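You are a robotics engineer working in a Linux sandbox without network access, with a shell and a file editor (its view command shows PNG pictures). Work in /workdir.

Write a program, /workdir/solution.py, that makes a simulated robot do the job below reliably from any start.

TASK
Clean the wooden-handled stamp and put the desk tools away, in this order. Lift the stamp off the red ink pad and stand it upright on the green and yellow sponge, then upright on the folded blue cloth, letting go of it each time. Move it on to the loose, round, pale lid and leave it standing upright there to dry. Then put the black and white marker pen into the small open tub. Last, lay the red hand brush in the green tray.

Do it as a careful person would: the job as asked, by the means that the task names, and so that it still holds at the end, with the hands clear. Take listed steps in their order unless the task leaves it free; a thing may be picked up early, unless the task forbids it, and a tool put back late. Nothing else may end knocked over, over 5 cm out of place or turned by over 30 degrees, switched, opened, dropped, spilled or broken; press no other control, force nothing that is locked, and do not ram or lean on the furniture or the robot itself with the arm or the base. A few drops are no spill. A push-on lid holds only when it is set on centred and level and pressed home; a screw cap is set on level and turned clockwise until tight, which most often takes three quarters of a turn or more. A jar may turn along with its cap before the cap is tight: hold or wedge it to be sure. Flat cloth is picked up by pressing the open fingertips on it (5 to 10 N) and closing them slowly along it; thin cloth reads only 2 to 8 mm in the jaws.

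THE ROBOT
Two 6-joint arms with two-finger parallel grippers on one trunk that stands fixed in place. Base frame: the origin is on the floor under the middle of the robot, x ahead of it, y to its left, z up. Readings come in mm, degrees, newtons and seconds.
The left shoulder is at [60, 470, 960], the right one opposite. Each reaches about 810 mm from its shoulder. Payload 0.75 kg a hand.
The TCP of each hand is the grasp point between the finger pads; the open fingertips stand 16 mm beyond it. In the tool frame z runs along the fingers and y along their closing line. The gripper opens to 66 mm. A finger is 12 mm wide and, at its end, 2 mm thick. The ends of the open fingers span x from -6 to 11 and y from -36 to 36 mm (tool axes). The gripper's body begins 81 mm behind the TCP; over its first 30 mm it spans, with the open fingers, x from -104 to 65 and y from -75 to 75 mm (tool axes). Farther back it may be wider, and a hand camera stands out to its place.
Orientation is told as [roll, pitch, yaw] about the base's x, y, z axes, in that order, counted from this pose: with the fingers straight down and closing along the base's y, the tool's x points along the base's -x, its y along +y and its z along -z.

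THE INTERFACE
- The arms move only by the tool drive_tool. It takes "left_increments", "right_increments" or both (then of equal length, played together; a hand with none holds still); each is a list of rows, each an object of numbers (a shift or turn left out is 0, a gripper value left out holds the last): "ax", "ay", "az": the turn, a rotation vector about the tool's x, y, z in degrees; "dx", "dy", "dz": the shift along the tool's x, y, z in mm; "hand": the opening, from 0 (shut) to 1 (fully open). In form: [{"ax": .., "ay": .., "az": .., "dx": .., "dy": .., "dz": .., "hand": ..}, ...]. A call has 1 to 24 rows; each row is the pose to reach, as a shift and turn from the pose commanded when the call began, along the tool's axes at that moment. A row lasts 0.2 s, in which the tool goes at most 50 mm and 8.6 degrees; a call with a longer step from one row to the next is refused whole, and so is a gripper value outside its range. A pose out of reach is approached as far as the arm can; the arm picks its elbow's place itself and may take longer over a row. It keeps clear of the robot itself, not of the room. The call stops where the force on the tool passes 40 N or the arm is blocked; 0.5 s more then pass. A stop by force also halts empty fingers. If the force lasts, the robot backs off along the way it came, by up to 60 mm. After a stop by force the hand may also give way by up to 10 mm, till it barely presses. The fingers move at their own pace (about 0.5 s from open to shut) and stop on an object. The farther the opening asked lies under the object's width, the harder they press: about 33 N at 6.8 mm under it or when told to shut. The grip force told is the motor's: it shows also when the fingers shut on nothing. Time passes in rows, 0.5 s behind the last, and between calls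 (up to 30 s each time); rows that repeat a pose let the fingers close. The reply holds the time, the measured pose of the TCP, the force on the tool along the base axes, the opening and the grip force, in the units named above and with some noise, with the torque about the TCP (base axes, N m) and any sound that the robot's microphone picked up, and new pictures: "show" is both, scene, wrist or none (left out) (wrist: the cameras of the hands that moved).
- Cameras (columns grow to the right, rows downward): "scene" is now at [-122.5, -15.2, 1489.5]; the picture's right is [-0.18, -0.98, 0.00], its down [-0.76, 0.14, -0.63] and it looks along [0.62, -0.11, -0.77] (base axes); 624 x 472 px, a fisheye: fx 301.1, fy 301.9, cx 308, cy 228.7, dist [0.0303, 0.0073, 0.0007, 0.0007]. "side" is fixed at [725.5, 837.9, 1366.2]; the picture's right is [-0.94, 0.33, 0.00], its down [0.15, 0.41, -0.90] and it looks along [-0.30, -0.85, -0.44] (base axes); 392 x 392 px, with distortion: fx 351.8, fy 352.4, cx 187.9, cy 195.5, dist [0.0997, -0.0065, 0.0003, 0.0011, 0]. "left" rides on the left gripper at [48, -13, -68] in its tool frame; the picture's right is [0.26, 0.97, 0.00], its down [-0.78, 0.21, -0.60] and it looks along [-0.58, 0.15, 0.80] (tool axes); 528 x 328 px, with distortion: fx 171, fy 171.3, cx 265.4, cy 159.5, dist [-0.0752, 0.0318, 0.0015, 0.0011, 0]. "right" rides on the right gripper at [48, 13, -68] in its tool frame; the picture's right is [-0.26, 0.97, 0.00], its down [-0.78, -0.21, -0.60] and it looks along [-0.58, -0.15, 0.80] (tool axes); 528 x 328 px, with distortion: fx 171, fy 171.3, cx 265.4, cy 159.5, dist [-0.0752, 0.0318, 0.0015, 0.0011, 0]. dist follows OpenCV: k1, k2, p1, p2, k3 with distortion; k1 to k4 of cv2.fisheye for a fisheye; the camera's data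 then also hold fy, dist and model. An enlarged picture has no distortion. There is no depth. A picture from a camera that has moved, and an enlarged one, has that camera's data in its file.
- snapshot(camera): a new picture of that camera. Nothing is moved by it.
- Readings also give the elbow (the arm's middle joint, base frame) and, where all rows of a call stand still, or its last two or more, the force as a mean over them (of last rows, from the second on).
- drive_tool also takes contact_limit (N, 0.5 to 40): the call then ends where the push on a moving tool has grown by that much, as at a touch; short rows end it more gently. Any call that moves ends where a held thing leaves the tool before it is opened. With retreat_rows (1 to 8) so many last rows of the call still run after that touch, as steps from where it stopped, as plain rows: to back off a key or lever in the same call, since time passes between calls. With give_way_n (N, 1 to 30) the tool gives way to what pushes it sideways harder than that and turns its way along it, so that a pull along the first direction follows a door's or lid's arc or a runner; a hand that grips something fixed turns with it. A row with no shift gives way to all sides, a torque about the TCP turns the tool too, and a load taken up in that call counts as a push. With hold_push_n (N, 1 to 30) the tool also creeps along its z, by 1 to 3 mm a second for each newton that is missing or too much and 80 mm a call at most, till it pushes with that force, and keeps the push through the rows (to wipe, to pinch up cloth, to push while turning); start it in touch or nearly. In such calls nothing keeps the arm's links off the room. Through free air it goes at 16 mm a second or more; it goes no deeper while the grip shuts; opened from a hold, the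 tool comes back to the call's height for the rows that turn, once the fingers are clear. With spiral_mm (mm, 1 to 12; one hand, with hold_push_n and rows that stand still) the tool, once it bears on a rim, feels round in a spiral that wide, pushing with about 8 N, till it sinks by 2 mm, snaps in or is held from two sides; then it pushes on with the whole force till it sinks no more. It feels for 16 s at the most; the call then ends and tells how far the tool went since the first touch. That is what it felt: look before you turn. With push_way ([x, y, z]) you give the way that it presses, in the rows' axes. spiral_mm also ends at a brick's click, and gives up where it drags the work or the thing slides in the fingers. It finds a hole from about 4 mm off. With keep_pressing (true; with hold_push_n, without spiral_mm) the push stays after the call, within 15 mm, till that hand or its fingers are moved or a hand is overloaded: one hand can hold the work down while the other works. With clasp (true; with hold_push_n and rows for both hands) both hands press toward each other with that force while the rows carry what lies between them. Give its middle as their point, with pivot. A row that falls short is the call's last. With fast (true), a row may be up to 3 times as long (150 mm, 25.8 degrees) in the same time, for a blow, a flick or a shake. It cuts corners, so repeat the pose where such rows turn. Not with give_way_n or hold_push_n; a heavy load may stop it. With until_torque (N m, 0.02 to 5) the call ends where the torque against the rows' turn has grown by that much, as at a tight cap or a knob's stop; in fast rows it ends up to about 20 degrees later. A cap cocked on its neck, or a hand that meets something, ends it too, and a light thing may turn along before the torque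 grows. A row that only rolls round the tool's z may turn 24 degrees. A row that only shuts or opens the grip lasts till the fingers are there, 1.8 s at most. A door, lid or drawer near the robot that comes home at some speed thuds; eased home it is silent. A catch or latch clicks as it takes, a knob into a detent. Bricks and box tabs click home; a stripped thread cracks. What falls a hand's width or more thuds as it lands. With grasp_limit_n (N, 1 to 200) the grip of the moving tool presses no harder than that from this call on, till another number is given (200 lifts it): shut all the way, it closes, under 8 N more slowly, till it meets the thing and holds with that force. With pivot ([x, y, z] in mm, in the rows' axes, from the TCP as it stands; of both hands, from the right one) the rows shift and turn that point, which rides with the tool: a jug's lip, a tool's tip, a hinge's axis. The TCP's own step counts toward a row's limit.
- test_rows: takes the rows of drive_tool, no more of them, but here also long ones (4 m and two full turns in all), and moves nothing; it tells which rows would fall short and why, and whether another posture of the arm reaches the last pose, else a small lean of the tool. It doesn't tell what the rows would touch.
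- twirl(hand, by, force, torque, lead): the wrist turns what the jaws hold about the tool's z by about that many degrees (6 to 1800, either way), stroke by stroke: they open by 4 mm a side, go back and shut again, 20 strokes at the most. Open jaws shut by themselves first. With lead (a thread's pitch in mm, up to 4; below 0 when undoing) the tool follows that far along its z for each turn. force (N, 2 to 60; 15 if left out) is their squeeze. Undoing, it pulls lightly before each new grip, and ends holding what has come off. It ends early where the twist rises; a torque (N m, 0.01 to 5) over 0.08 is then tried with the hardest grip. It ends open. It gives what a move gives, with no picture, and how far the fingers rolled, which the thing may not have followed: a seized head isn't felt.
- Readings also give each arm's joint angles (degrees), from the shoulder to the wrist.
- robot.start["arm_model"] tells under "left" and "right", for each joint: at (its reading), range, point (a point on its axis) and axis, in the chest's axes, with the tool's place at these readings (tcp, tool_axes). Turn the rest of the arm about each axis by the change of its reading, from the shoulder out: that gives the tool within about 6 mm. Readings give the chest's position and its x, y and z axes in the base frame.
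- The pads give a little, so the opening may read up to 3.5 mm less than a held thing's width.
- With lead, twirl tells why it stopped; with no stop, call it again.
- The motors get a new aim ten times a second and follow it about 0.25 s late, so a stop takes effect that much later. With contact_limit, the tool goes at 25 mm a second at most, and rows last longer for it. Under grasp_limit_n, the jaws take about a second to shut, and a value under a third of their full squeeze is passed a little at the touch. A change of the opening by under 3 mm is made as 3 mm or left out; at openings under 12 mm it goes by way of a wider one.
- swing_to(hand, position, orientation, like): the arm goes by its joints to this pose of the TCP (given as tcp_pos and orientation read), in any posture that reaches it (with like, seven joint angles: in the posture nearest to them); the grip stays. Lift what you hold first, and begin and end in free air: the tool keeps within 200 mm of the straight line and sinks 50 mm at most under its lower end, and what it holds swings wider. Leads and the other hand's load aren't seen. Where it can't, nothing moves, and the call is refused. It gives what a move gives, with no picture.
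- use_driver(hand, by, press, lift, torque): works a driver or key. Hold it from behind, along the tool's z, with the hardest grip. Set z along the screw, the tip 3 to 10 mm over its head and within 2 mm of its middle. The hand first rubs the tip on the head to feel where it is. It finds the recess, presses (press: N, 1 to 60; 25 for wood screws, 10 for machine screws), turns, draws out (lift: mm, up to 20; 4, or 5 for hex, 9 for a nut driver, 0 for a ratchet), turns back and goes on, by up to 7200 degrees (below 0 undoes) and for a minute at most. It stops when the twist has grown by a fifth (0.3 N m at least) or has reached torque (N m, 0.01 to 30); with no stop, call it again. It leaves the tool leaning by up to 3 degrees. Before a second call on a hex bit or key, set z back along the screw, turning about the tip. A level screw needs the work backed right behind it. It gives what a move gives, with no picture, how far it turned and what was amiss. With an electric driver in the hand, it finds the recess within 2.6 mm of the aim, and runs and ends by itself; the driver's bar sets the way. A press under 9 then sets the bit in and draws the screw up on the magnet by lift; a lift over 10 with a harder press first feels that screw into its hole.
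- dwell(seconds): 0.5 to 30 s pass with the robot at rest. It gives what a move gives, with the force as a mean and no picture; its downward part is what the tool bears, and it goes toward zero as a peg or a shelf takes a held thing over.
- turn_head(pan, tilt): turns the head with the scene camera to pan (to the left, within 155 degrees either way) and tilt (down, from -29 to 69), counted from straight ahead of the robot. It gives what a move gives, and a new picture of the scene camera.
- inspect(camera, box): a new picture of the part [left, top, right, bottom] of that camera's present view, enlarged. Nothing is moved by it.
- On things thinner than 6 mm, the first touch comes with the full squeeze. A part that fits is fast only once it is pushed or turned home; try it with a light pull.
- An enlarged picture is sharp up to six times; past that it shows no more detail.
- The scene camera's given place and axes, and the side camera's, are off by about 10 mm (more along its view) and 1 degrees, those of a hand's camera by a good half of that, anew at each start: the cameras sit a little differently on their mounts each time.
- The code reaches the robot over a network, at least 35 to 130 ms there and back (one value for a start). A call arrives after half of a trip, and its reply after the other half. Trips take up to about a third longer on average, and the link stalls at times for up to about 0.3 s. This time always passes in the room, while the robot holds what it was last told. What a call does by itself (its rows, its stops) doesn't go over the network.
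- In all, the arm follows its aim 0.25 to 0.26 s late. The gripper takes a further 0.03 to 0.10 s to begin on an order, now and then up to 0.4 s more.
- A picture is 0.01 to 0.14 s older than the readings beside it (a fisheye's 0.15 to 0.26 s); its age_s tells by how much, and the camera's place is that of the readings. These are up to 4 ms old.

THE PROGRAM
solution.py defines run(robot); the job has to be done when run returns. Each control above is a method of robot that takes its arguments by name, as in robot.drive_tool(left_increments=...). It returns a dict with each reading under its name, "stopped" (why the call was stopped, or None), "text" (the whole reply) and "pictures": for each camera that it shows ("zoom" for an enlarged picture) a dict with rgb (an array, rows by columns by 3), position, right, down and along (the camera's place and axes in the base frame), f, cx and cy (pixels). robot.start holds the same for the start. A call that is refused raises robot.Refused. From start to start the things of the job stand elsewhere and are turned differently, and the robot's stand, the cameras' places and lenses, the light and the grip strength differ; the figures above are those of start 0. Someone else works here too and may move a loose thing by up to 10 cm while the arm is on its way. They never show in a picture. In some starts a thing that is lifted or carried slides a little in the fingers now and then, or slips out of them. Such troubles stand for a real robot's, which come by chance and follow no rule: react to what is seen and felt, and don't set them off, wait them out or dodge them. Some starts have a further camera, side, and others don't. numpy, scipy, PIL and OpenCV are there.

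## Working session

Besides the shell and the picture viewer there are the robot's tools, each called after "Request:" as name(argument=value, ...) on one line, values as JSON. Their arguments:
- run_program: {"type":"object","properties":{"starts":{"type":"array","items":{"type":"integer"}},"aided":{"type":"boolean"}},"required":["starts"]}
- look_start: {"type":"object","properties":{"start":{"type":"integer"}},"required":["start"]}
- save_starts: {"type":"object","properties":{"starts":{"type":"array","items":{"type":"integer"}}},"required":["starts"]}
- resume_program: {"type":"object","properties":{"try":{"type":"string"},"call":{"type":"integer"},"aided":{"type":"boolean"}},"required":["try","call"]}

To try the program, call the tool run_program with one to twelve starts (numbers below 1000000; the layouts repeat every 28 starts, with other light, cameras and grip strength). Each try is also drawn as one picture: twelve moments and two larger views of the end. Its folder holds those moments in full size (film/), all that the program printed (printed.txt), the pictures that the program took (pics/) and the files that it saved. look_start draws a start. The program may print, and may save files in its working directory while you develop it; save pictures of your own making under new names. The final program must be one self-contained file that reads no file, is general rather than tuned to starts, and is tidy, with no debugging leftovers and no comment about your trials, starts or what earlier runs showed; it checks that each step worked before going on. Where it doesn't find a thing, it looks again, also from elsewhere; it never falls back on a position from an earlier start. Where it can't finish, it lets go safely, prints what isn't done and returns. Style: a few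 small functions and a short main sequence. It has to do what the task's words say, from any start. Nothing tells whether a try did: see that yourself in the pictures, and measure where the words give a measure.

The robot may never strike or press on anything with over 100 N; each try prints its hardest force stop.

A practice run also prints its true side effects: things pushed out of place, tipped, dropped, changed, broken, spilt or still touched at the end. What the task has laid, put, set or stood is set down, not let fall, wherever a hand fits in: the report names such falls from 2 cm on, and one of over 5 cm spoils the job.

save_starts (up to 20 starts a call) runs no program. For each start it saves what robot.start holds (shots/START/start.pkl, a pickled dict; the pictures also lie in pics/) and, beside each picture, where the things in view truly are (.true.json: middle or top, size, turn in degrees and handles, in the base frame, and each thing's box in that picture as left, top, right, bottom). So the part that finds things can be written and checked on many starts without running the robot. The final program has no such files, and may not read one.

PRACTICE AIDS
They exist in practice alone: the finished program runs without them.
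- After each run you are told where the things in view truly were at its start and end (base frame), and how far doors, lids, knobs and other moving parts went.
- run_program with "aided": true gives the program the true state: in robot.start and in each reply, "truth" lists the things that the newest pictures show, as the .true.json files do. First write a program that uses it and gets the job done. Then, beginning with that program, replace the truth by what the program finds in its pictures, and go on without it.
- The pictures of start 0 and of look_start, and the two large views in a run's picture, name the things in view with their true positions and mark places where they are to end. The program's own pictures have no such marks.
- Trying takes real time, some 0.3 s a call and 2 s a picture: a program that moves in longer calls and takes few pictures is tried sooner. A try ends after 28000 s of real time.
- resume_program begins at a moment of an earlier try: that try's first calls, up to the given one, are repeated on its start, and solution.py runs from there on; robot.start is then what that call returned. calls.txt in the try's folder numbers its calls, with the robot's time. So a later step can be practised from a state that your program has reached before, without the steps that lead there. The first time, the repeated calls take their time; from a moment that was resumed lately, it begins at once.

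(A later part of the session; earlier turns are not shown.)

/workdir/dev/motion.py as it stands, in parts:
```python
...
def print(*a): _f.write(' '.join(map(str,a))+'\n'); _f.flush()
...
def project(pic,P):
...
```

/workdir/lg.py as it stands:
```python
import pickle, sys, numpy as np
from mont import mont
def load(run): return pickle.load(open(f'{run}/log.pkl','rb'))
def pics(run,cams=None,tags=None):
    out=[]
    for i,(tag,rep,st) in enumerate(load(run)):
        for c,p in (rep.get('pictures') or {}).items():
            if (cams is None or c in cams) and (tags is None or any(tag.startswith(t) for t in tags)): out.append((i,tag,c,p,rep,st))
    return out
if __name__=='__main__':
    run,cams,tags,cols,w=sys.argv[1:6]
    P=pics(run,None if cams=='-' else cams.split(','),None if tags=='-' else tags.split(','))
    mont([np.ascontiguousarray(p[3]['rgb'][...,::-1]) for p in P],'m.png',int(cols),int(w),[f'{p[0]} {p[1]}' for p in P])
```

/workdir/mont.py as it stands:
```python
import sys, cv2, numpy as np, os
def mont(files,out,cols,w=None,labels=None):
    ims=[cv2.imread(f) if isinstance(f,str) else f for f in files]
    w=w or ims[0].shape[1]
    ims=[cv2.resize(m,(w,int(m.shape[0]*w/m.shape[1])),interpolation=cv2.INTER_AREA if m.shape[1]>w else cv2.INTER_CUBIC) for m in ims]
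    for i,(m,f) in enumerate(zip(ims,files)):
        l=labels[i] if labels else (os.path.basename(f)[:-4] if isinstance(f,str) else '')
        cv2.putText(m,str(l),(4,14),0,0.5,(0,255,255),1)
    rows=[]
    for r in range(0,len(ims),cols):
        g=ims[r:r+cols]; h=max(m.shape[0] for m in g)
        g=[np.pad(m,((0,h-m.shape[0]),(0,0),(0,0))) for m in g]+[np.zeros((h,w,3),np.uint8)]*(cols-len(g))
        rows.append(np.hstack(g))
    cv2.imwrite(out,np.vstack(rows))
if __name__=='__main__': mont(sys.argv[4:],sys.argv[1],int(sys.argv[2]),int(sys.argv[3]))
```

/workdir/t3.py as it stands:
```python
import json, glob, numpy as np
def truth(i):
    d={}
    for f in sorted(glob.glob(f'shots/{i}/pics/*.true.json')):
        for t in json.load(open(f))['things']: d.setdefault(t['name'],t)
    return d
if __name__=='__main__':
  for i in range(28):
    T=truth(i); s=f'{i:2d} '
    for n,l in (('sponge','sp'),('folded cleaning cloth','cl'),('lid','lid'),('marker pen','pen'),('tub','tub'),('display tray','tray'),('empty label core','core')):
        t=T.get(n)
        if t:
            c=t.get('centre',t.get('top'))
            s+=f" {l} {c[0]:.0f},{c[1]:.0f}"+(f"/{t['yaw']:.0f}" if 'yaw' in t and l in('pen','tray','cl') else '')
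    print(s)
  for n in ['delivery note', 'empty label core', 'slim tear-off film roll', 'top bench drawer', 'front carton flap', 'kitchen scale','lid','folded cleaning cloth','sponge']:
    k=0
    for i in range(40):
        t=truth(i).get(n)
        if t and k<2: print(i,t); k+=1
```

Request:
run_program(starts=[0,2,5,6,13,23], aided=true)

```text
start 0: the program ran to its end; ended at 176 s after 178 calls; force stops 0; side effects: none; picture: runs/007_start0/film.png
truly, at the start (base frame, mm): rubber stamp middle [424.0, 299.0, 913.0], turned -90.0 degrees; sponge middle [625.0, 342.0, 876.0]; folded cleaning cloth middle [732.0, 168.0, 870.0], turned -83.0 degrees; lid middle [440.0, 139.0, 865.0], turned -90.0 degrees; marker pen middle [421.0, 17.0, 869.0], turned -161.0 degrees; tub top [557.0, 36.0, 864.0], turned -102.0 degrees; hand brush middle [459.0, -280.0, 899.0], turned -99.0 degrees; display tray top [639.0, -253.0, 864.0], turned -94.0 degrees; ink pad middle [460.0, 299.0, 868.0], turned -90.0 degrees; small bowl cover tub middle [557.0, 36.0, 894.0], turned -102.0 degrees
truly, at the end (base frame, mm): rubber stamp middle [439.0, 134.0, 908.0], turned -105.0 degrees; sponge middle [625.0, 342.0, 876.0]; folded cleaning cloth middle [732.0, 168.0, 870.0], turned -83.0 degrees; lid middle [442.0, 138.0, 865.0], turned -90.0 degrees; marker pen middle [427.0, -66.0, 870.0], turned -154.0 degrees; tub top [557.0, 36.0, 864.0], turned -102.0 degrees; hand brush middle [599.0, -247.0, 882.0], turned -97.0 degrees; display tray top [638.0, -253.0, 864.0], turned -94.0 degrees; small bowl cover tub middle [557.0, 36.0, 894.0], turned -102.0 degrees; display tray middle [638.0, -253.0, 880.0], turned -94.0 degrees; delivery note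 middle [570.0, 499.0, 860.0], turned -90.0 degrees; ink pad middle [460.0, 299.0, 868.0], turned -90.0 degrees
truly, parts that move: top bench drawer slides from 0 (shut) to 400 (open) mm: 0 at the start, 0 to 0 on the way, 0 at the end; front carton flap turns from 0 (shut) to 150 (open) degrees: 128 at the start, 128 to 128 on the way, 128 at the end; clear key slides from 0 (shut) to 4 (open) mm: -0 at the start, -0 to -0 on the way, -0 at the end; left carton flap turns from 0 (shut) to 150 (open) degrees: 108 at the start, 108 to 108 on the way, 108 at the end; kitchen scale tare button slides from 0 (shut) to 2 (open) mm: -0 at the start, -0 to -0 on the way, -0 at the end; right carton flap turns from 0 (shut) to 150 (open) degrees: 112 at the start, 112 to 112 on the way, 112 at the end; back carton flap turns from 0 (shut) to 150 (open) degrees: 102 at the start, 102 to 102 on the way, 102 at the end; left cupboard door turns from 0 (shut) to 105 (open) degrees: 0 at the start, 0 to 0 on the way, 0 at the end

start 2: the program ran to its end; ended at 148 s after 154 calls; force stops 0; side effects: none; picture: runs/007_start2/film.png
truly, at the start (base frame, mm): rubber stamp middle [274.0, 88.0, 913.0], turned -90.0 degrees; sponge middle [521.0, 146.0, 876.0]; folded cleaning cloth middle [548.0, -30.0, 870.0], turned 97.0 degrees; lid middle [290.0, -72.0, 865.0], turned -90.0 degrees; marker pen middle [219.0, -340.0, 869.0], turned -91.0 degrees; tub top [440.0, -272.0, 864.0], turned -80.0 degrees; hand brush middle [280.0, -411.0, 899.0], turned -90.0 degrees; display tray top [418.0, -567.0, 864.0], turned 84.0 degrees; small bowl cover tub middle [440.0, -272.0, 894.0], turned -80.0 degrees; kitchen scale middle [555.0, 463.0, 869.0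], turned 0.0 degrees; delivery note middle [420.0, 288.0, 860.0], turned -90.0 degrees; empty label core middle [530.0, 268.0, 891.0], turned -90.0 degrees; display tray middle [418.0, -567.0, 880.0], turned 84.0 degrees; print key middle [693.0, 362.0, 901.0], slid to -0.0 (shut 0.0, open 4.0); clear key middle [693.0, 304.0, 901.0], slid to -0.0 (shut 0.0, open 4.0); top bench drawer middle [431.0, 302.0, 728.0], slid to 0.0 (shut 0.0, open 400.0)
truly, at the end (base frame, mm): rubber stamp middle [291.0, -77.0, 908.0], turned -92.0 degrees; sponge middle [521.0, 147.0, 876.0]; folded cleaning cloth middle [548.0, -30.0, 870.0], turned 97.0 degrees; lid middle [291.0, -74.0, 865.0], turned -90.0 degrees; marker pen middle [448.0, -262.0, 918.0], turned -130.0 degrees; tub top [437.0, -274.0, 864.0], turned -80.0 degrees; hand brush middle [420.0, -569.0, 903.0], turned -96.0 degrees; display tray top [418.0, -567.0, 864.0], turned 84.0 degrees; kitchen scale middle [555.0, 463.0, 869.0], turned 0.0 degrees; delivery note middle [420.0, 288.0, 860.0], turned -90.0 degrees; empty label core middle [530.0, 268.0, 891.0], turned -90.0 degrees
truly, parts that move: print key slides from 0 (shut) to 4 (open) mm: -0 at the start, -0 to -0 on the way, -0 at the end; clear key slides from 0 (shut) to 4 (open) mm: -0 at the start, -0 to -0 on the way, -0 at the end; top bench drawer slides from 0 (shut) to 400 (open) mm: 0 at the start, 0 to 0 on the way, 0 at the end; station power switch turns from -12 (shut) to 12 (open) degrees: 12 at the start, 12 to 12 on the way, 12 at the end; label printer lid turns from 0 (shut) to 95 (open) degrees: -0 at the start, -0 to -0 on the way, -0 at the end; front carton flap turns from 0 (shut) to 150 (open) degrees: 128 at the start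, 128 to 128 on the way, 128 at the end; left carton flap turns from 0 (shut) to 150 (open) degrees: 108 at the start, 108 to 108 on the way, 108 at the end; kitchen scale tare button slides from 0 (shut) to 2 (open) mm: -0 at the start, -0 to -0 on the way, -0 at the end

start 5: the program ran to its end; ended at 147 s after 152 calls; force stops 0; side effects: none; picture: runs/007_start5/film.png
truly, at the start (base frame, mm): rubber stamp middle [324.0, 124.0, 913.0], turned -90.0 degrees; sponge middle [514.0, 187.0, 876.0]; folded cleaning cloth middle [612.0, -5.0, 870.0], turned -142.0 degrees; lid middle [340.0, -36.0, 865.0], turned -90.0 degrees; marker pen middle [330.0, -291.0, 869.0], turned 85.0 degrees; tub top [416.0, -190.0, 864.0], turned -47.0 degrees; hand brush middle [271.0, -384.0, 899.0], turned -93.0 degrees; display tray top [478.0, -564.0, 864.0], turned 113.0 degrees; small bowl cover tub middle [416.0, -190.0, 894.0], turned -47.0 degrees; delivery note middle [470.0, 324.0, 860.0], turned -90.0 degrees; kitchen scale middle [605.0, 499.0, 869.0], turned 0.0 degrees; empty label core middle [580.0, 304.0, 891.0], turned -90.0 degrees
truly, at the end (base frame, mm): rubber stamp middle [339.0, -43.0, 908.0], turned -98.0 degrees; sponge middle [514.0, 186.0, 876.0]; folded cleaning cloth middle [612.0, -5.0, 870.0], turned -142.0 degrees; lid middle [341.0, -38.0, 865.0], turned -90.0 degrees; marker pen middle [420.0, -183.0, 918.0], turned 58.0 degrees; tub top [411.0, -197.0, 864.0], turned -48.0 degrees; hand brush middle [483.0, -568.0, 903.0], turned -69.0 degrees; display tray top [478.0, -564.0, 864.0], turned 113.0 degrees; delivery note middle [470.0, 324.0, 860.0], turned -90.0 degrees; kitchen scale middle [605.0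, 499.0, 869.0], turned 0.0 degrees
truly, parts that move: top bench drawer slides from 0 (shut) to 400 (open) mm: 0 at the start, 0 to 0 on the way, 0 at the end; front carton flap turns from 0 (shut) to 150 (open) degrees: 128 at the start, 128 to 128 on the way, 128 at the end; clear key slides from 0 (shut) to 4 (open) mm: -0 at the start, -0 to -0 on the way, -0 at the end; print key slides from 0 (shut) to 4 (open) mm: -0 at the start, -0 to -0 on the way, -0 at the end; station power switch turns from -12 (shut) to 12 (open) degrees: 12 at the start, 12 to 12 on the way, 12 at the end; kitchen scale tare button slides from 0 (shut) to 2 (open) mm: -0 at the start, -0 to -0 on the way, -0 at the end; right carton flap turns from 0 (shut) to 150 (open) degrees: 112 at the start, 112 to 112 on the way, 112 at the end; left carton flap turns from 0 (shut) to 150 (open) degrees: 108 at the start, 108 to 108 on the way, 108 at the end

start 6: the program ran to its end; ended at 149 s after 156 calls; force stops 0; side effects: none; picture: runs/007_start6/film.png
truly, at the start (base frame, mm): rubber stamp middle [242.0, 180.0, 913.0], turned -90.0 degrees; sponge middle [296.0, 299.0, 876.0]; folded cleaning cloth middle [486.0, 140.0, 870.0], turned -51.0 degrees; lid middle [258.0, 20.0, 865.0], turned -90.0 degrees; marker pen middle [242.0, -175.0, 869.0], turned 73.0 degrees; tub top [343.0, -143.0, 864.0], turned -149.0 degrees; hand brush middle [227.0, -414.0, 899.0], turned -86.0 degrees; display tray top [502.0, -310.0, 864.0], turned -178.0 degrees; small bowl cover tub middle [343.0, -143.0, 894.0], turned -149.0 degrees; ink pad middle [278.0, 180.0, 868.0], turned -90.0 degrees; display tray middle [502.0, -310.0, 880.0], turned -178.0 degrees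; delivery note middle [388.0, 380.0, 860.0], turned -90.0 degrees; empty label core middle [498.0, 360.0, 891.0], turned -90.0 degrees; front carton flap middle [694.0, 5.0, 1007.0], turned to 128.0 degrees (shut 0.0, open 150.0)
truly, at the end (base frame, mm): rubber stamp middle [258.0, 19.0, 908.0], turned -102.0 degrees; sponge middle [296.0, 299.0, 876.0]; folded cleaning cloth middle [486.0, 140.0, 870.0], turned -51.0 degrees; lid middle [259.0, 18.0, 865.0], turned -90.0 degrees; marker pen middle [344.0, -130.0, 918.0], turned 73.0 degrees; tub top [339.0, -145.0, 864.0], turned -150.0 degrees; hand brush middle [505.0, -308.0, 903.0], turned 1.0 degrees; display tray top [502.0, -310.0, 864.0], turned -178.0 degrees; delivery note middle [388.0, 380.0, 860.0], turned -90.0 degrees; kitchen scale middle [523.0, 555.0, 869.0], turned 0.0 degrees; empty label core middle [498.0, 360.0, 891.0], turned -90.0 degrees
truly, parts that move: front carton flap turns from 0 (shut) to 150 (open) degrees: 128 at the start, 128 to 128 on the way, 128 at the end; top bench drawer slides from 0 (shut) to 400 (open) mm: 0 at the start, 0 to 0 on the way, 0 at the end; clear key slides from 0 (shut) to 4 (open) mm: -0 at the start, -0 to -0 on the way, -0 at the end; print key slides from 0 (shut) to 4 (open) mm: -0 at the start, -0 to -0 on the way, -0 at the end; kitchen scale tare button slides from 0 (shut) to 2 (open) mm: -0 at the start, -0 to -0 on the way, -0 at the end; station power switch turns from -12 (shut) to 12 (open) degrees: 12 at the start, 12 to 12 on the way, 12 at the end; left carton flap turns from 0 (shut) to 150 (open) degrees: 108 at the start, 108 to 108 on the way, 108 at the end; left cupboard door turns from 0 (shut) to 105 (open) degrees: 0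 at the start, 0 to 0 on the way, 0 at the end

start 13: the program ran to its end; ended at 147 s after 153 calls; force stops 0; side effects: none; picture: runs/007_start13/film.png
truly, at the start (base frame, mm): rubber stamp middle [274.0, 18.0, 913.0], turned -90.0 degrees; sponge middle [456.0, 88.0, 876.0]; folded cleaning cloth middle [518.0, -79.0, 870.0], turned -90.0 degrees; lid middle [290.0, -142.0, 865.0], turned -90.0 degrees; marker pen middle [239.0, -289.0, 869.0], turned 51.0 degrees; tub top [491.0, -252.0, 864.0], turned 139.0 degrees; hand brush middle [260.0, -550.0, 899.0], turned 73.0 degrees; display tray top [437.0, -531.0, 864.0], turned 95.0 degrees; small bowl cover tub middle [491.0, -252.0, 894.0], turned 139.0 degrees; display tray middle [437.0, -531.0, 880.0], turned 95.0 degrees; kitchen scale middle [555.0, 393.0, 869.0], turned 0.0 degrees; delivery note middle [420.0, 218.0, 860.0], turned -90.0 degrees; empty label core middle [530.0, 198.0, 891.0], turned -90.0 degrees
truly, at the end (base frame, mm): rubber stamp middle [289.0, -148.0, 908.0], turned -92.0 degrees; sponge middle [455.0, 88.0, 876.0]; folded cleaning cloth middle [518.0, -80.0, 870.0], turned -90.0 degrees; lid middle [290.0, -141.0, 865.0], turned -90.0 degrees; marker pen middle [497.0, -242.0, 918.0], turned 59.0 degrees; tub top [486.0, -256.0, 864.0], turned 138.0 degrees; hand brush middle [441.0, -531.0, 903.0], turned 98.0 degrees; display tray top [437.0, -531.0, 864.0], turned 95.0 degrees; kitchen scale middle [555.0, 393.0, 869.0], turned 0.0 degrees
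truly, parts that move: front carton flap turns from 0 (shut) to 150 (open) degrees: 128 at the start, 128 to 128 on the way, 128 at the end; top bench drawer slides from 0 (shut) to 400 (open) mm: 0 at the start, 0 to 0 on the way, 0 at the end; kitchen scale tare button slides from 0 (shut) to 2 (open) mm: -0 at the start, -0 to -0 on the way, -0 at the end; clear key slides from 0 (shut) to 4 (open) mm: -0 at the start, -0 to -0 on the way, -0 at the end; left carton flap turns from 0 (shut) to 150 (open) degrees: 108 at the start, 108 to 108 on the way, 108 at the end; right carton flap turns from 0 (shut) to 150 (open) degrees: 112 at the start, 112 to 112 on the way, 112 at the end; right cupboard door turns from 0 (shut) to 105 (open) degrees: 0 at the start, 0 to 0 on the way, 0 at the end; left cupboard door turns from 0 (shut) to 105 (open) degrees: 0 at the start, 0 to 0 on the way, 0 at the end

start 23: the program ran to its end; ended at 153 s after 154 calls; force stops 0; side effects: none; picture: runs/007_start23/film.png
truly, at the start (base frame, mm): rubber stamp middle [274.0, 88.0, 913.0], turned -90.0 degrees; sponge middle [471.0, 89.0, 876.0]; folded cleaning cloth middle [572.0, -104.0, 870.0], turned 42.0 degrees; lid middle [290.0, -72.0, 865.0], turned -90.0 degrees; marker pen middle [267.0, -226.0, 869.0], turned -18.0 degrees; tub top [470.0, -294.0, 864.0], turned -156.0 degrees; hand brush middle [309.0, -431.0, 899.0], turned -84.0 degrees; display tray top [471.0, -561.0, 864.0], turned -100.0 degrees; small bowl cover tub middle [470.0, -294.0, 894.0], turned -156.0 degrees; delivery note middle [420.0, 288.0, 860.0], turned -90.0 degrees; kitchen scale middle [555.0, 463.0, 869.0], turned 0.0 degrees; empty label core middle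 [530.0, 268.0, 891.0], turned -90.0 degrees; kitchen scale tare button middle [610.0, 377.0, 879.0], slid to -0.0 (shut 0.0, open 2.0); display tray middle [471.0, -561.0, 880.0], turned -100.0 degrees
truly, at the end (base frame, mm): rubber stamp middle [290.0, -74.0, 908.0], turned -97.0 degrees; sponge middle [471.0, 89.0, 876.0]; folded cleaning cloth middle [572.0, -105.0, 870.0], turned 42.0 degrees; lid middle [290.0, -73.0, 865.0], turned -90.0 degrees; marker pen middle [476.0, -282.0, 918.0], turned -137.0 degrees; tub top [465.0, -295.0, 864.0], turned -156.0 degrees; hand brush middle [471.0, -563.0, 903.0], turned -100.0 degrees; display tray top [471.0, -561.0, 864.0], turned -100.0 degrees; kitchen scale middle [555.0, 463.0, 869.0], turned 0.0 degrees; delivery note middle [420.0, 288.0, 860.0], turned -90.0 degrees; empty label core middle [530.0, 268.0, 891.0], turned -90.0 degrees; kitchen scale tare button middle [610.0, 377.0, 879.0], slid to -0.0 (shut 0.0, open 2.0)
truly, parts that move: kitchen scale tare button slides from 0 (shut) to 2 (open) mm: -0 at the start, -0 to -0 on the way, -0 at the end; top bench drawer slides from 0 (shut) to 400 (open) mm: 0 at the start, 0 to 0 on the way, 0 at the end; front carton flap turns from 0 (shut) to 150 (open) degrees: 128 at the start, 128 to 128 on the way, 128 at the end; clear key slides from 0 (shut) to 4 (open) mm: -0 at the start, -0 to -0 on the way, -0 at the end; left carton flap turns from 0 (shut) to 150 (open) degrees: 108 at the start, 108 to 108 on the way, 108 at the end; print key slides from 0 (shut) to 4 (open) mm: -0 at the start, -0 to -0 on the way, -0 at the end; right carton flap turns from 0 (shut) to 150 (open) degrees: 112 at the start, 112 to 112 on the way, 112 at the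 end; left cupboard door turns from 0 (shut) to 105 (open) degrees: 0 at the start, 0 to 0 on the way, 0 at the end
```

```bash
cd /workdir; sed -n '/== pen/,$p' runs/007_start0/dbg.txt | cut -c1-150 | grep -v "^look\|^showhand\|tub \[" ; grep -h STOP runs/007_*/dbg.txt | sed 's/row [0-9]*//' | sort | uniq -c;  python3 lg.py runs/007_start0 zoom showhand 3 624
```

```text
== pen left 19.0 -51.44832600862247
over       l t=88.4 [ 432.1   19.5 1024.9] e [ 1.6 -0.8 15.9] [-0.9 -1.5  0. ] F [-17.3, 22.0, -9.5] gap 66.1 J [50 41 35  0 89 69]
low        l t=93.0 [463.9  31.1 895.6] e [2.2 0.1 2.6] [-0.2 -0.3  0.3] F [3.8, -3.3, 5.5] gap 36.0 J [47 53 37  0 84 66]
   STOP stopped in row 7 (left hand): the force on the tool changed by as much as was asked; the commanded pose now lies on the row's line, as far alo
touch      l t=95.1 [462.5  32.  882.5] e [-1.4  0.9 21.9] [ 0.3  0.2 -0.1] F [-15.8, 17.6, -3.1] gap 36.0 J [47 53 40  0 82 66]
ease       l t=96.1 [461.3  33.4 882.4] e [-1.2  1.4 -3.1] [0.3 0.3 0. ] F [-14.9, 17.3, -3.9] gap 36.0 J [47 53 40  0 82 66]
grip 0 gap 0.0 force 25.6 [461.6  32.1 887.6]
   truth marker pen [427.0, -66.0, 870.0] -154.0 126 None
lift       l t=99.1 [461.4  29.9 998.9] e [ -0.2  -2.2 -21.1] [ 1.5  1.2 -0.1] F [-3.2, 2.2, -8.3] gap 0.0 J [47 43 36  1 86 66]
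   truth marker pen [427.0, -66.0, 870.0] -154.0 126 None
   truth marker pen [427.0, -66.0, 870.0] -154.0 126 None
overtub    l t=104.3 [ 564.7    3.  1083.6] e [-7.5  1.4 23.5] [-1.1 -1.2 -0.6] F [-18.4, 14.0, -3.7] gap 0.0 J [ 35  37  51  45  42 -52]
overtub    l t=105.6 [5.7480e+02 4.0000e-01 1.0504e+03] e [ 2.6 -1.2  5.3] [-0.4 -0.6  0.1] F [1.9, -2.6, 5.6] gap 0.0 J [ 35  40  52  46  39 -55]
overtub    l t=106.6 [ 574.     1.9 1040.2] e [ 1.8  0.3 -4.9] [-0.2  0.2  0.2] F [4.7, -5.4, 4.0] gap 0.0 J [ 35  40  53  47  39 -56]
overtub    l t=107.5 [ 574.1    3.3 1037.5] e [ 1.9  1.7 -7.6] [0.7 0.5 0.4] F [1.5, -1.4, -0.8] gap 0.0 J [ 35  40  53  46  39 -55]
overtub    l t=108.5 [ 572.5    2.1 1039.8] e [ 0.3  0.5 -5.3] [ 0.5  0.5 -0. ] F [-4.4, 3.9, -3.0] gap 0.0 J [ 35  40  53  46  40 -55]
   truth marker pen [427.0, -66.0, 870.0] -154.0 126 None
in         l t=109.8 [5.7140e+02 2.0000e-01 1.0177e+03] e [-0.8 -1.4 12.6] [-0.6 -0.9 -0.3] F [-0.3, 1.0, 2.7] gap 0.0 J [ 35  40  58  53  35 -64]
in         l t=111.0 [5.708e+02 1.000e-01 9.866e+02] e [-1.4 -1.5  6.5] [-0.8 -0.4 -0.2] F [3.1, -1.5, 5.6] gap 0.0 J [ 35  42  62  59  32 -70]
touch      l t=113.7 [5.711e+02 3.000e-01 9.573e+02] e [0.3 0.2 0.7] [ 0.  -0.   0.1] F [1.8, -1.2, 5.3] gap 0.0 J [ 35  43  64  66  31 -78]
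   truth marker pen [427.0, -66.0, 870.0] -154.0 126 None
grip 45 gap 45.5 force 0.1 [5.712e+02 7.000e-01 9.568e+02]
off        l t=117.2 [556.9  30.7 988.1] e [ -0.   -2.3 -27.5] [ 1.   1.9 -0.1] F [7.5, -4.7, -5.1] gap 45.5 J [ 33  36  70  60  34 -72]
   truth marker pen [427.0, -66.0, 870.0] -154.0 126 None
off        l t=118.4 [ 557.2   33.4 1043.4] e [ 0.3  2.7 -4.7] [0.6 0.5 0.6] F [-0.5, 0.1, -7.7] gap 45.5 J [ 33  32  66  52  37 -62]
park       l t=122.5 [ 301.9  540.6 1160.1] e [0.4 5.9 0.1] [-2.5 -1.7 -0.6] F [9.3, 2.4, 5.8] gap 45.5 J [-19 -18  89   3 108  -3]
== brush 81.0 25.463345061871614 5.0
over       r t=130.3 [ 454.9 -292.1 1044.1] e [-2.5 -2.2 -7.9] [-1.1  1.1 -0.4] F [-15.5, -8.0, -5.9] gap 66.1 J [ 24  16  72  -1  94 -56]
in         r t=135.8 [ 456.  -299.   951.8] e [ 0.1  0.8 14.8] [ 0.9 -1.5 -0.2] F [4.3, 2.2, 5.8] gap 66.1 J [ 23  15  90   0  72 -58]
in         r t=136.7 [ 456.1 -299.5  926. ] e [0.2 0.3 4. ] [ 0.2 -0.3 -0.1] F [-1.3, 0.4, 4.3] gap 66.1 J [ 23  18  92   0  70 -58]
grip 0 gap 35.7 force 33.0 [ 456.  -300.1  925.4]
   truth hand brush [461.0, -281.0, 899.0] -100.0 0 [[475.0, -197.0, 923.0]]
lift       r t=139.6 [ 454.7 -300.2  979.9] e [ -1.2  -0.4 -22.1] [-1.1  2.7  0.1] F [1.8, -0.3, -10.9] gap 35.7 J [ 23  17  83   0  83 -58]
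   truth hand brush [459.0, -281.0, 953.0] -100.0 3 [[474.0, -197.0, 974.0]]
carry      r t=141.8 [ 638.  -269.8 1023.5] e [ 0.4  3.2 22.5] [ 0.9 -1.5 -0. ] F [-30.7, -9.7, -12.9] gap 35.7 J [ 19  44  32   1  84 -67]
hover      r t=142.9 [ 637.1 -273.8  990.2] e [-0.5 -0.8 -0.8] [ 0.1  0.2 -0. ] F [-31.1, -10.0, -11.0] gap 35.7 J [ 18  44  37   1  81 -68]
   truth hand brush [647.0, -249.0, 968.0] -94.0 17 [[645.0, -168.0, 1002.0]]
low        r t=144.3 [ 638.2 -274.5  941.8] e [ 0.6 -1.5  0.8] [-0.1 -0.2 -0.1] F [-18.9, -6.5, -4.7] gap 35.7 J [ 19  48  39   0  79 -68]
   STOP stopped in row 3 (right hand): the force on the tool changed by as much as was asked; the commanded pose now lies on the row's line, as far al
touch      r t=145.3 [ 638.4 -274.5  939.1] e [ 0.2  0.  32.3] [0. 0. 0.] F [-16.7, -4.9, -7.1] gap 35.7 J [ 19  48  39   0  79 -68]
   truth hand brush [647.0, -251.0, 916.0] -94.0 14 [[647.0, -168.0, 947.0]]
grip 66 gap 65.5 force 0.1 [ 638.6 -274.2  941.9]
off        r t=148.1 [ 640.  -273.3  993.9] e [  2.4  -0.3 -22.1] [-0.9  2.3 -0. ] F [9.8, 4.0, -4.9] gap 65.5 J [ 18  45  35   1  81 -68]
   truth hand brush [599.0, -247.0, 882.0] -97.0 90 [[585.0, -159.0, 882.0]]
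   truth display tray [638.0, -253.0, 880.0] -94.0 0 None
park       r t=155.9 [   6.  -737.5 1141.5] e [ -8.9 -11.4 -18.5] [ 2.7 -3.9  0.5] F [-2.0, -12.8, 4.6] gap 65.5 J [-104  -12   88    3  108   -3]
     18    STOP stopped in  (left hand): the force on the tool changed by as much as was asked; the commanded pose now lies on the row's line, as far along as the tool got
     16    STOP stopped in  (right hand): the force on the tool changed by as much as was asked; the commanded pose now lies on the row's line, as far along as the tool got
```

View /workdir/m.png

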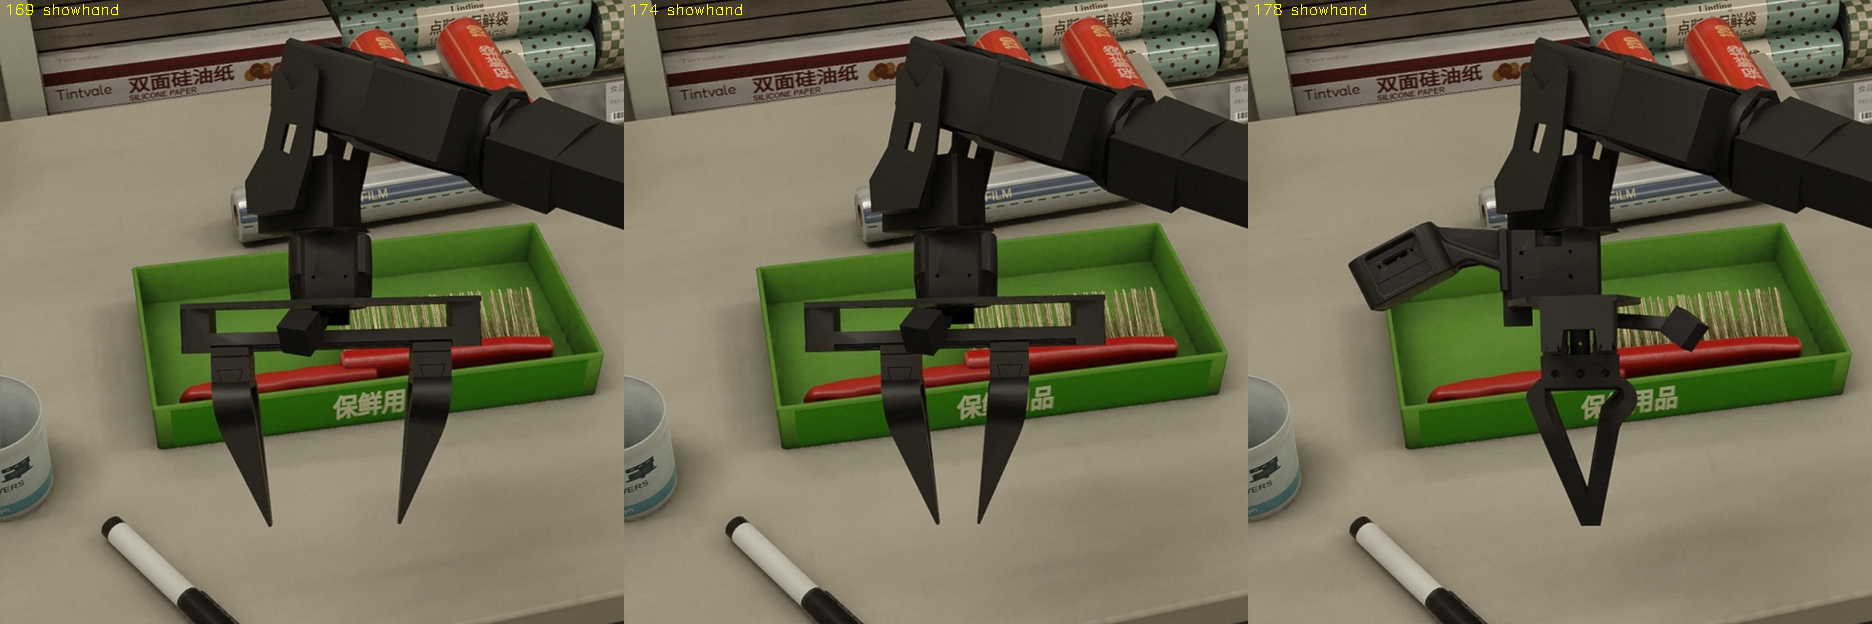

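```bash
cd /workdir; cat > dev/col.py <<'E'
import sys; sys.path.insert(0,'/workdir'); sys.path.insert(0,'/workdir/dev')
import numpy as np, cv2, pickle
from base import project
from t3 import truth
from lg import pics
def feat(rgb):
    L=np.log(cv2.GaussianBlur(rgb.astype(np.float32),(0,0),0.8)+4)
    return np.dstack([L[...,0]-L[...,1],L[...,2]-L[...,1],L[...,1]])
for r in (0,2,5,6,13,23):
    print('start',r)
    for i,tag,c,p,rep,st in pics(f'/workdir/runs/007_start{r}',['zoom'],['survey']):
        F=feat(p['rgb']); X=F.reshape(-1,3); t=np.median(X,0)
        X=(X-t).astype(np.float32)[::7]
        cv2.setRNGSeed(1); _,lab,C=cv2.kmeans(X*np.float32([3,3,1]),6,None,(3,30,.01),2,cv2.KMEANS_PP_CENTERS); C/=np.float32([3,3,1])
        o=np.argsort(-np.bincount(lab.ravel()))
        if r in(0,6,13): print(f'{tag[7:13]:6s}',np.round(t,2),' | '.join(f'{np.mean(lab==k)*100:.0f}%:'+' '.join(f'{v:.2f}' for v in C[k]) for k in o[1:]))
E
python3 dev/col.py
python3 - <<'E'
import sys; sys.path.insert(0,'/workdir')
from lg import *
P=[]
for r in (0,2,5,6,13,23): P+=[p for p in pics(f'runs/007_start{r}',['zoom'],['survey']) if p[1][7:10] in('mar','lid','sma','spo','rub')]
mont([np.ascontiguousarray(p[3]['rgb'][...,::-1]) for p in P],'m.png',10,190,['']*len(P))
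E
```

```text
start 0
rubber [ 0.06 -0.15  5.02] 15%:0.04 -0.03 -0.73 | 9%:-0.26 -0.25 -0.83 | 5%:0.24 -0.43 -0.44 | 4%:0.95 -0.04 -1.22 | 3%:0.21 -0.74 -0.49
sponge [ 0.06 -0.15  4.98] 16%:0.24 -0.60 -0.58 | 10%:0.01 -0.04 -0.87 | 5%:-0.39 -0.25 -0.53 | 2%:-0.43 0.52 -0.55 | 1%:0.92 -0.05 -1.14
lid    [ 0.06 -0.15  5.04] 9%:0.01 -0.06 -0.47 | 7%:-0.01 0.02 -0.82 | 5%:-0.12 -0.26 -1.19 | 2%:0.93 -0.04 -1.22 | 1%:-0.50 0.55 -0.81
marker [ 0.06 -0.15  5.01] 17%:-0.02 -0.03 -0.43 | 7%:-0.12 -0.26 -1.20 | 2%:-0.00 -0.05 -1.46 | 0%:-0.48 -1.05 -0.66 | 0%:-0.92 -1.74 -0.59
small  [ 0.06 -0.15  4.99] 12%:-0.42 0.51 -0.54 | 5%:-0.10 0.03 -0.67 | 2%:0.30 -0.55 -0.91 | 1%:-0.65 0.68 -1.18 | 0%:-0.41 -0.85 -0.32
hand b [ 0.06 -0.2   4.81] 17%:-0.45 -0.87 -0.10 | 13%:0.01 -0.03 -0.99 | 10%:0.00 -0.30 -1.00 | 4%:1.19 -0.08 -1.03 | 3%:-0.93 -1.74 -0.45
start 2
start 5
start 6
rubber [ 0.08 -0.18  4.55] 30%:0.02 0.02 -0.30 | 9%:-0.06 -0.19 -1.48 | 9%:0.20 -0.56 0.15 | 8%:-0.51 -0.36 -0.02 | 7%:1.09 -0.07 -0.81
sponge [ 0.08 -0.18  5.05] 15%:0.03 -0.02 -0.85 | 8%:-0.50 -0.37 -0.53 | 6%:-0.07 -0.19 -1.94 | 5%:0.16 -0.60 -0.35 | 2%:1.10 -0.08 -1.33
lid    [ 0.07 -0.18  5.08] 13%:-0.06 0.07 0.11 | 11%:0.01 0.05 -1.00 | 9%:-0.09 -0.24 -2.23 | 7%:0.03 -0.09 -0.72 | 5%:0.00 -0.02 -0.26
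marker [ 0.07 -0.18  4.85] 20%:0.02 0.05 -0.87 | 12%:-0.04 0.01 -0.12 | 10%:-0.07 -0.20 -1.88 | 8%:0.03 -0.08 -0.53 | 1%:-0.45 -1.01 -0.65
small  [ 0.07 -0.18  4.98] 14%:-0.07 0.06 -0.21 | 13%:0.00 -0.04 -0.25 | 8%:-0.40 -0.86 -0.21 | 3%:0.03 -0.04 -1.28 | 2%:-0.73 -1.32 -0.64
hand b [ 0.08 -0.19  4.3 ] 27%:0.02 0.02 -0.42 | 19%:0.02 -0.05 -1.24 | 8%:-0.45 -0.96 0.38 | 4%:1.13 -0.11 -0.44 | 2%:0.11 -0.34 -0.38
start 13
rubber [ 0.04 -0.08  4.97] 18%:0.01 0.03 -0.64 | 10%:0.20 -0.48 -0.28 | 8%:1.09 -0.00 -1.25 | 3%:-0.53 -0.32 -0.53 | 3%:0.17 0.02 -1.55
sponge [ 0.04 -0.08  4.97] 9%:-0.53 -0.30 -0.53 | 8%:0.01 0.06 -0.72 | 5%:-0.54 0.54 -0.59 | 5%:0.24 -0.37 -0.47 | 3%:0.09 -0.69 -0.29
lid    [ 0.04 -0.08  4.96] 12%:-0.06 0.07 0.10 | 6%:0.02 -0.04 -0.69 | 3%:-0.07 -0.10 -1.95 | 1%:-0.57 0.56 -0.73 | 0%:0.98 0.03 -1.32
marker [ 0.04 -0.08  4.9 ] 18%:-0.01 0.11 -1.16 | 10%:0.02 -0.08 -0.69 | 9%:-0.10 -0.13 -1.94 | 2%:-0.50 -0.99 -0.76 | 0%:1.11 -0.15 -1.28
small  [ 0.03 -0.08  4.91] 11%:-0.00 -0.02 -0.27 | 11%:-0.07 0.06 -0.16 | 4%:-0.55 0.57 -0.66 | 3%:-0.51 -0.99 -0.51 | 1%:-0.32 0.16 -0.55
hand b [ 0.03 -0.08  4.03] 27%:0.01 -0.01 0.79 | 24%:0.01 -0.01 -1.01 | 16%:-0.48 -0.89 0.47 | 3%:1.18 -0.04 -0.34 | 1%:-1.21 -2.06 0.07
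start 23
```

View /workdir/m.png

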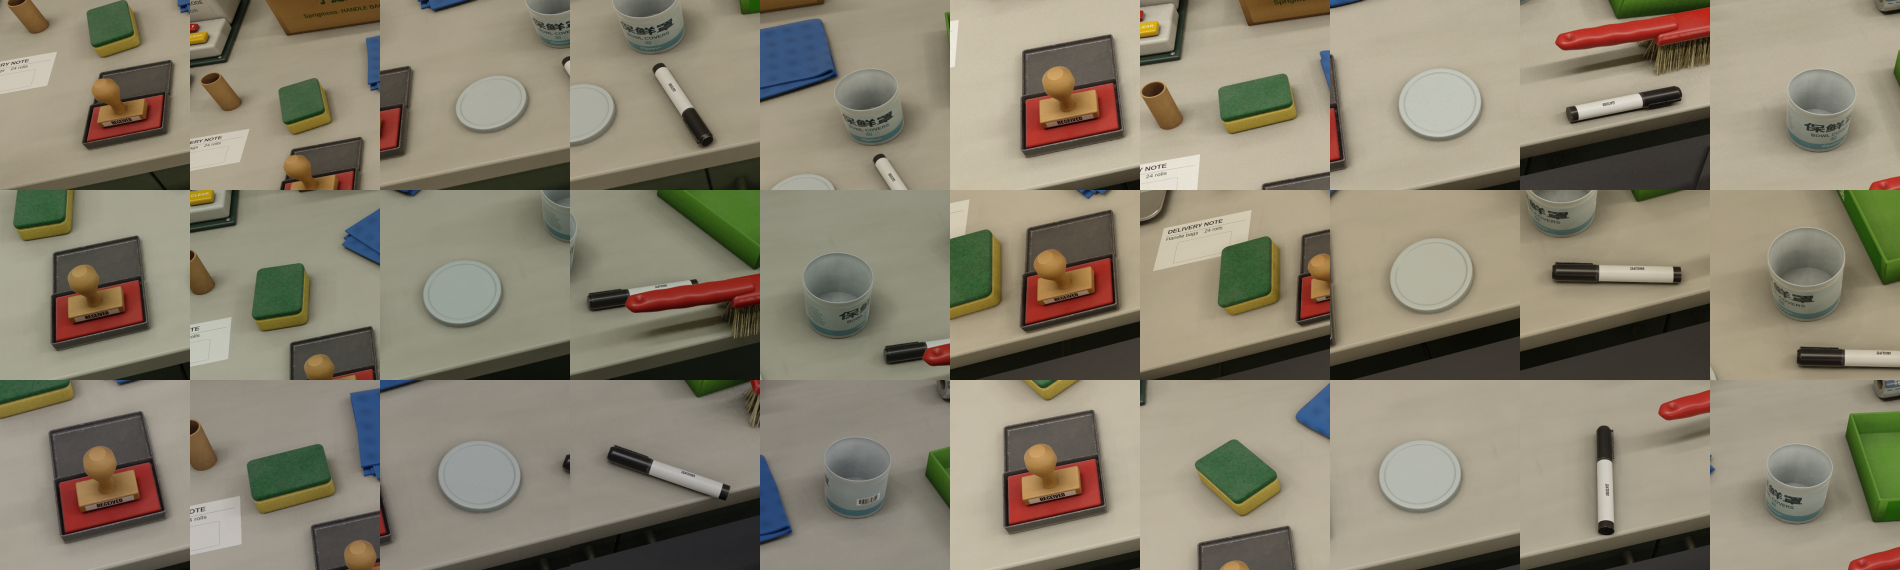

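```bash
cd /workdir; cat > dev/err.py <<'E'
import sys; sys.path.insert(0,'/workdir')
import numpy as np
from lg import *
from scipy.spatial.transform import Rotation as Rot
for r in (0,2,5,6,13,23):
    s=f'{r:2d} '
    for tag,rep,st in load(f'runs/007_start{r}'):
        if not 'pictures' in rep or 'left' not in rep['pictures']: continue
        T={t['name']:t for t in rep['truth']}
        if tag.startswith(('stampheld','hover')) :
            t=T['rubber stamp']; d=np.array(t['handles'][0])-st['left_tcp_pos']
            s+=('| ' if tag=='stampheld' else '> ')+' '.join(f'{v:.0f}' for v in d)+f" t{t['tilt']} g{st['left_finger_gap']:.0f} "
    print(s)
    s='   '
    for tag,rep,st in load(f'runs/007_start{r}'):
        if not 'pictures' in rep: continue
        T={t['name']:t for t in rep['truth']}
        R=Rot.from_euler('xyz',st['right_orientation'],degrees=True).as_matrix()@np.diag([-1,1,-1])
        for n,tags in (('marker pen',('penheld','tub','overtub','pen in')),('hand brush',('brushheld','tray'))):
          if tag in tags and 'right' in rep['pictures'] and n in T:
            t=T[n]; d=R.T@(np.array(t['centre'])-st['right_tcp_pos']); s+=f"| {tag} "+' '.join(f'{v:.0f}' for v in d)+f" t{t['tilt']} g{st['right_finger_gap']:.0f} "
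          if tag=='pen0' and n=='marker pen' and 'right' in rep['pictures']: s+=f"touch z {st['right_tcp_pos'][2]} "
    print(s)
E
python3 dev/err.py
python3 - <<'E'
import sys; sys.path.insert(0,'/workdir'); sys.path.insert(0,'/workdir/dev')
from lg import *; from base import project
import cv2
ims=[]
for r in (0,6,23):
    for i,tag,c,p,rep,st in pics(f'runs/007_start{r}',['scene'],['hover']):
        u,v=project(p,st['left_tcp_pos'])[0].astype(int); ims.append(np.ascontiguousarray(p['rgb'][v-45:v+55,u-50:u+50,::-1]))
for r in (2,5,6,13,23):
    for i,tag,c,p,rep,st in pics(f'runs/007_start{r}',['scene'],['overtub']):
        u,v=project(p,st['right_tcp_pos'])[0].astype(int); ims.append(np.ascontiguousarray(p['rgb'][v-30:v+100,u-55:u+75,::-1]))
for r in (0,2,5,6): ims+=[np.ascontiguousarray(p[3]['rgb'][...,::-1]) for p in pics(f'runs/007_start{r}',['zoom'],['overtray'])]
mont(ims,'m.png',6,280,['']*len(ims))
E
```

```text
 0 | 2 -1 3 t0 g27 > 1 -2 2 t1 g27 | -2 -6 -0 t5 g27 > -2 -4 0 t6 g27 | -2 -4 1 t1 g27 > -3 -3 1 t2 g27 
   | brushheld -20 -2 26 t0 g36 | tray -22 -1 27 t17 g36 
 2 | -3 -0 -1 t1 g28 > -6 2 -3 t11 g28 | -2 -1 -1 t1 g29 > -3 -1 -2 t2 g28 | -2 -1 2 t2 g28 > -2 -2 2 t2 g28 
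   touch z 876.9 | penheld 42 4 8 t1 g16 | tub 42 2 7 t16 g16 | overtub 40 -4 5 t63 g16 | pen in 39 -5 3 t60 g16 | brushheld -20 1 23 t0 g36 | tray -19 -1 24 t1 g36 
 5 | -11 -4 6 t12 g27 > -11 -4 6 t13 g27 | -11 -8 2 t12 g29 > -14 -9 1 t12 g29 | -19 -5 2 t17 g27 > -19 -3 1 t16 g27 
   touch z 876.5 | penheld 42 4 9 t0 g19 | tub 45 5 7 t17 g19 | overtub 47 -1 3 t61 g19 | pen in 49 0 -9 t46 g19 | brushheld 21 1 22 t0 g36 | tray 17 1 23 t4 g36 
 6 | -1 -0 2 t0 g28 > -1 0 2 t1 g28 | -2 1 -1 t1 g29 > -3 0 -2 t1 g29 | -2 -0 -0 t1 g28 > -0 0 -0 t2 g28 
   touch z 876.3 | penheld 40 1 9 t1 g19 | tub 39 1 8 t16 g19 | overtub 40 -2 7 t63 g19 | pen in 40 -2 5 t60 g19 | brushheld 20 -0 23 t0 g36 | tray 19 1 23 t1 g36 
13 | -8 1 -0 t4 g27 > -8 0 -0 t4 g27 | -13 -6 0 t12 g27 > -14 1 1 t15 g26 | -11 -5 2 t11 g27 > -12 -2 2 t11 g27 
   touch z 876.6 | penheld 41 -1 8 t0 g19 | tub 42 -1 7 t17 g19 | overtub 42 -5 6 t62 g19 | pen in 42 -4 3 t59 g19 | brushheld -19 -0 23 t0 g36 | tray -21 1 25 t6 g35 
23 | -1 -1 1 t1 g28 > -2 -2 1 t1 g28 | -8 -5 0 t7 g27 > -6 -4 1 t8 g27 | -9 -2 2 t9 g26 > -8 1 1 t8 g26 
   touch z 874.1 | penheld 46 -3 5 t0 g16 | tub 48 3 8 t16 g16 | overtub 49 4 6 t62 g16 | pen in 49 6 6 t60 g16 | brushheld -21 -0 23 t0 g36 | tray -20 -0 23 t0 g36 
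```

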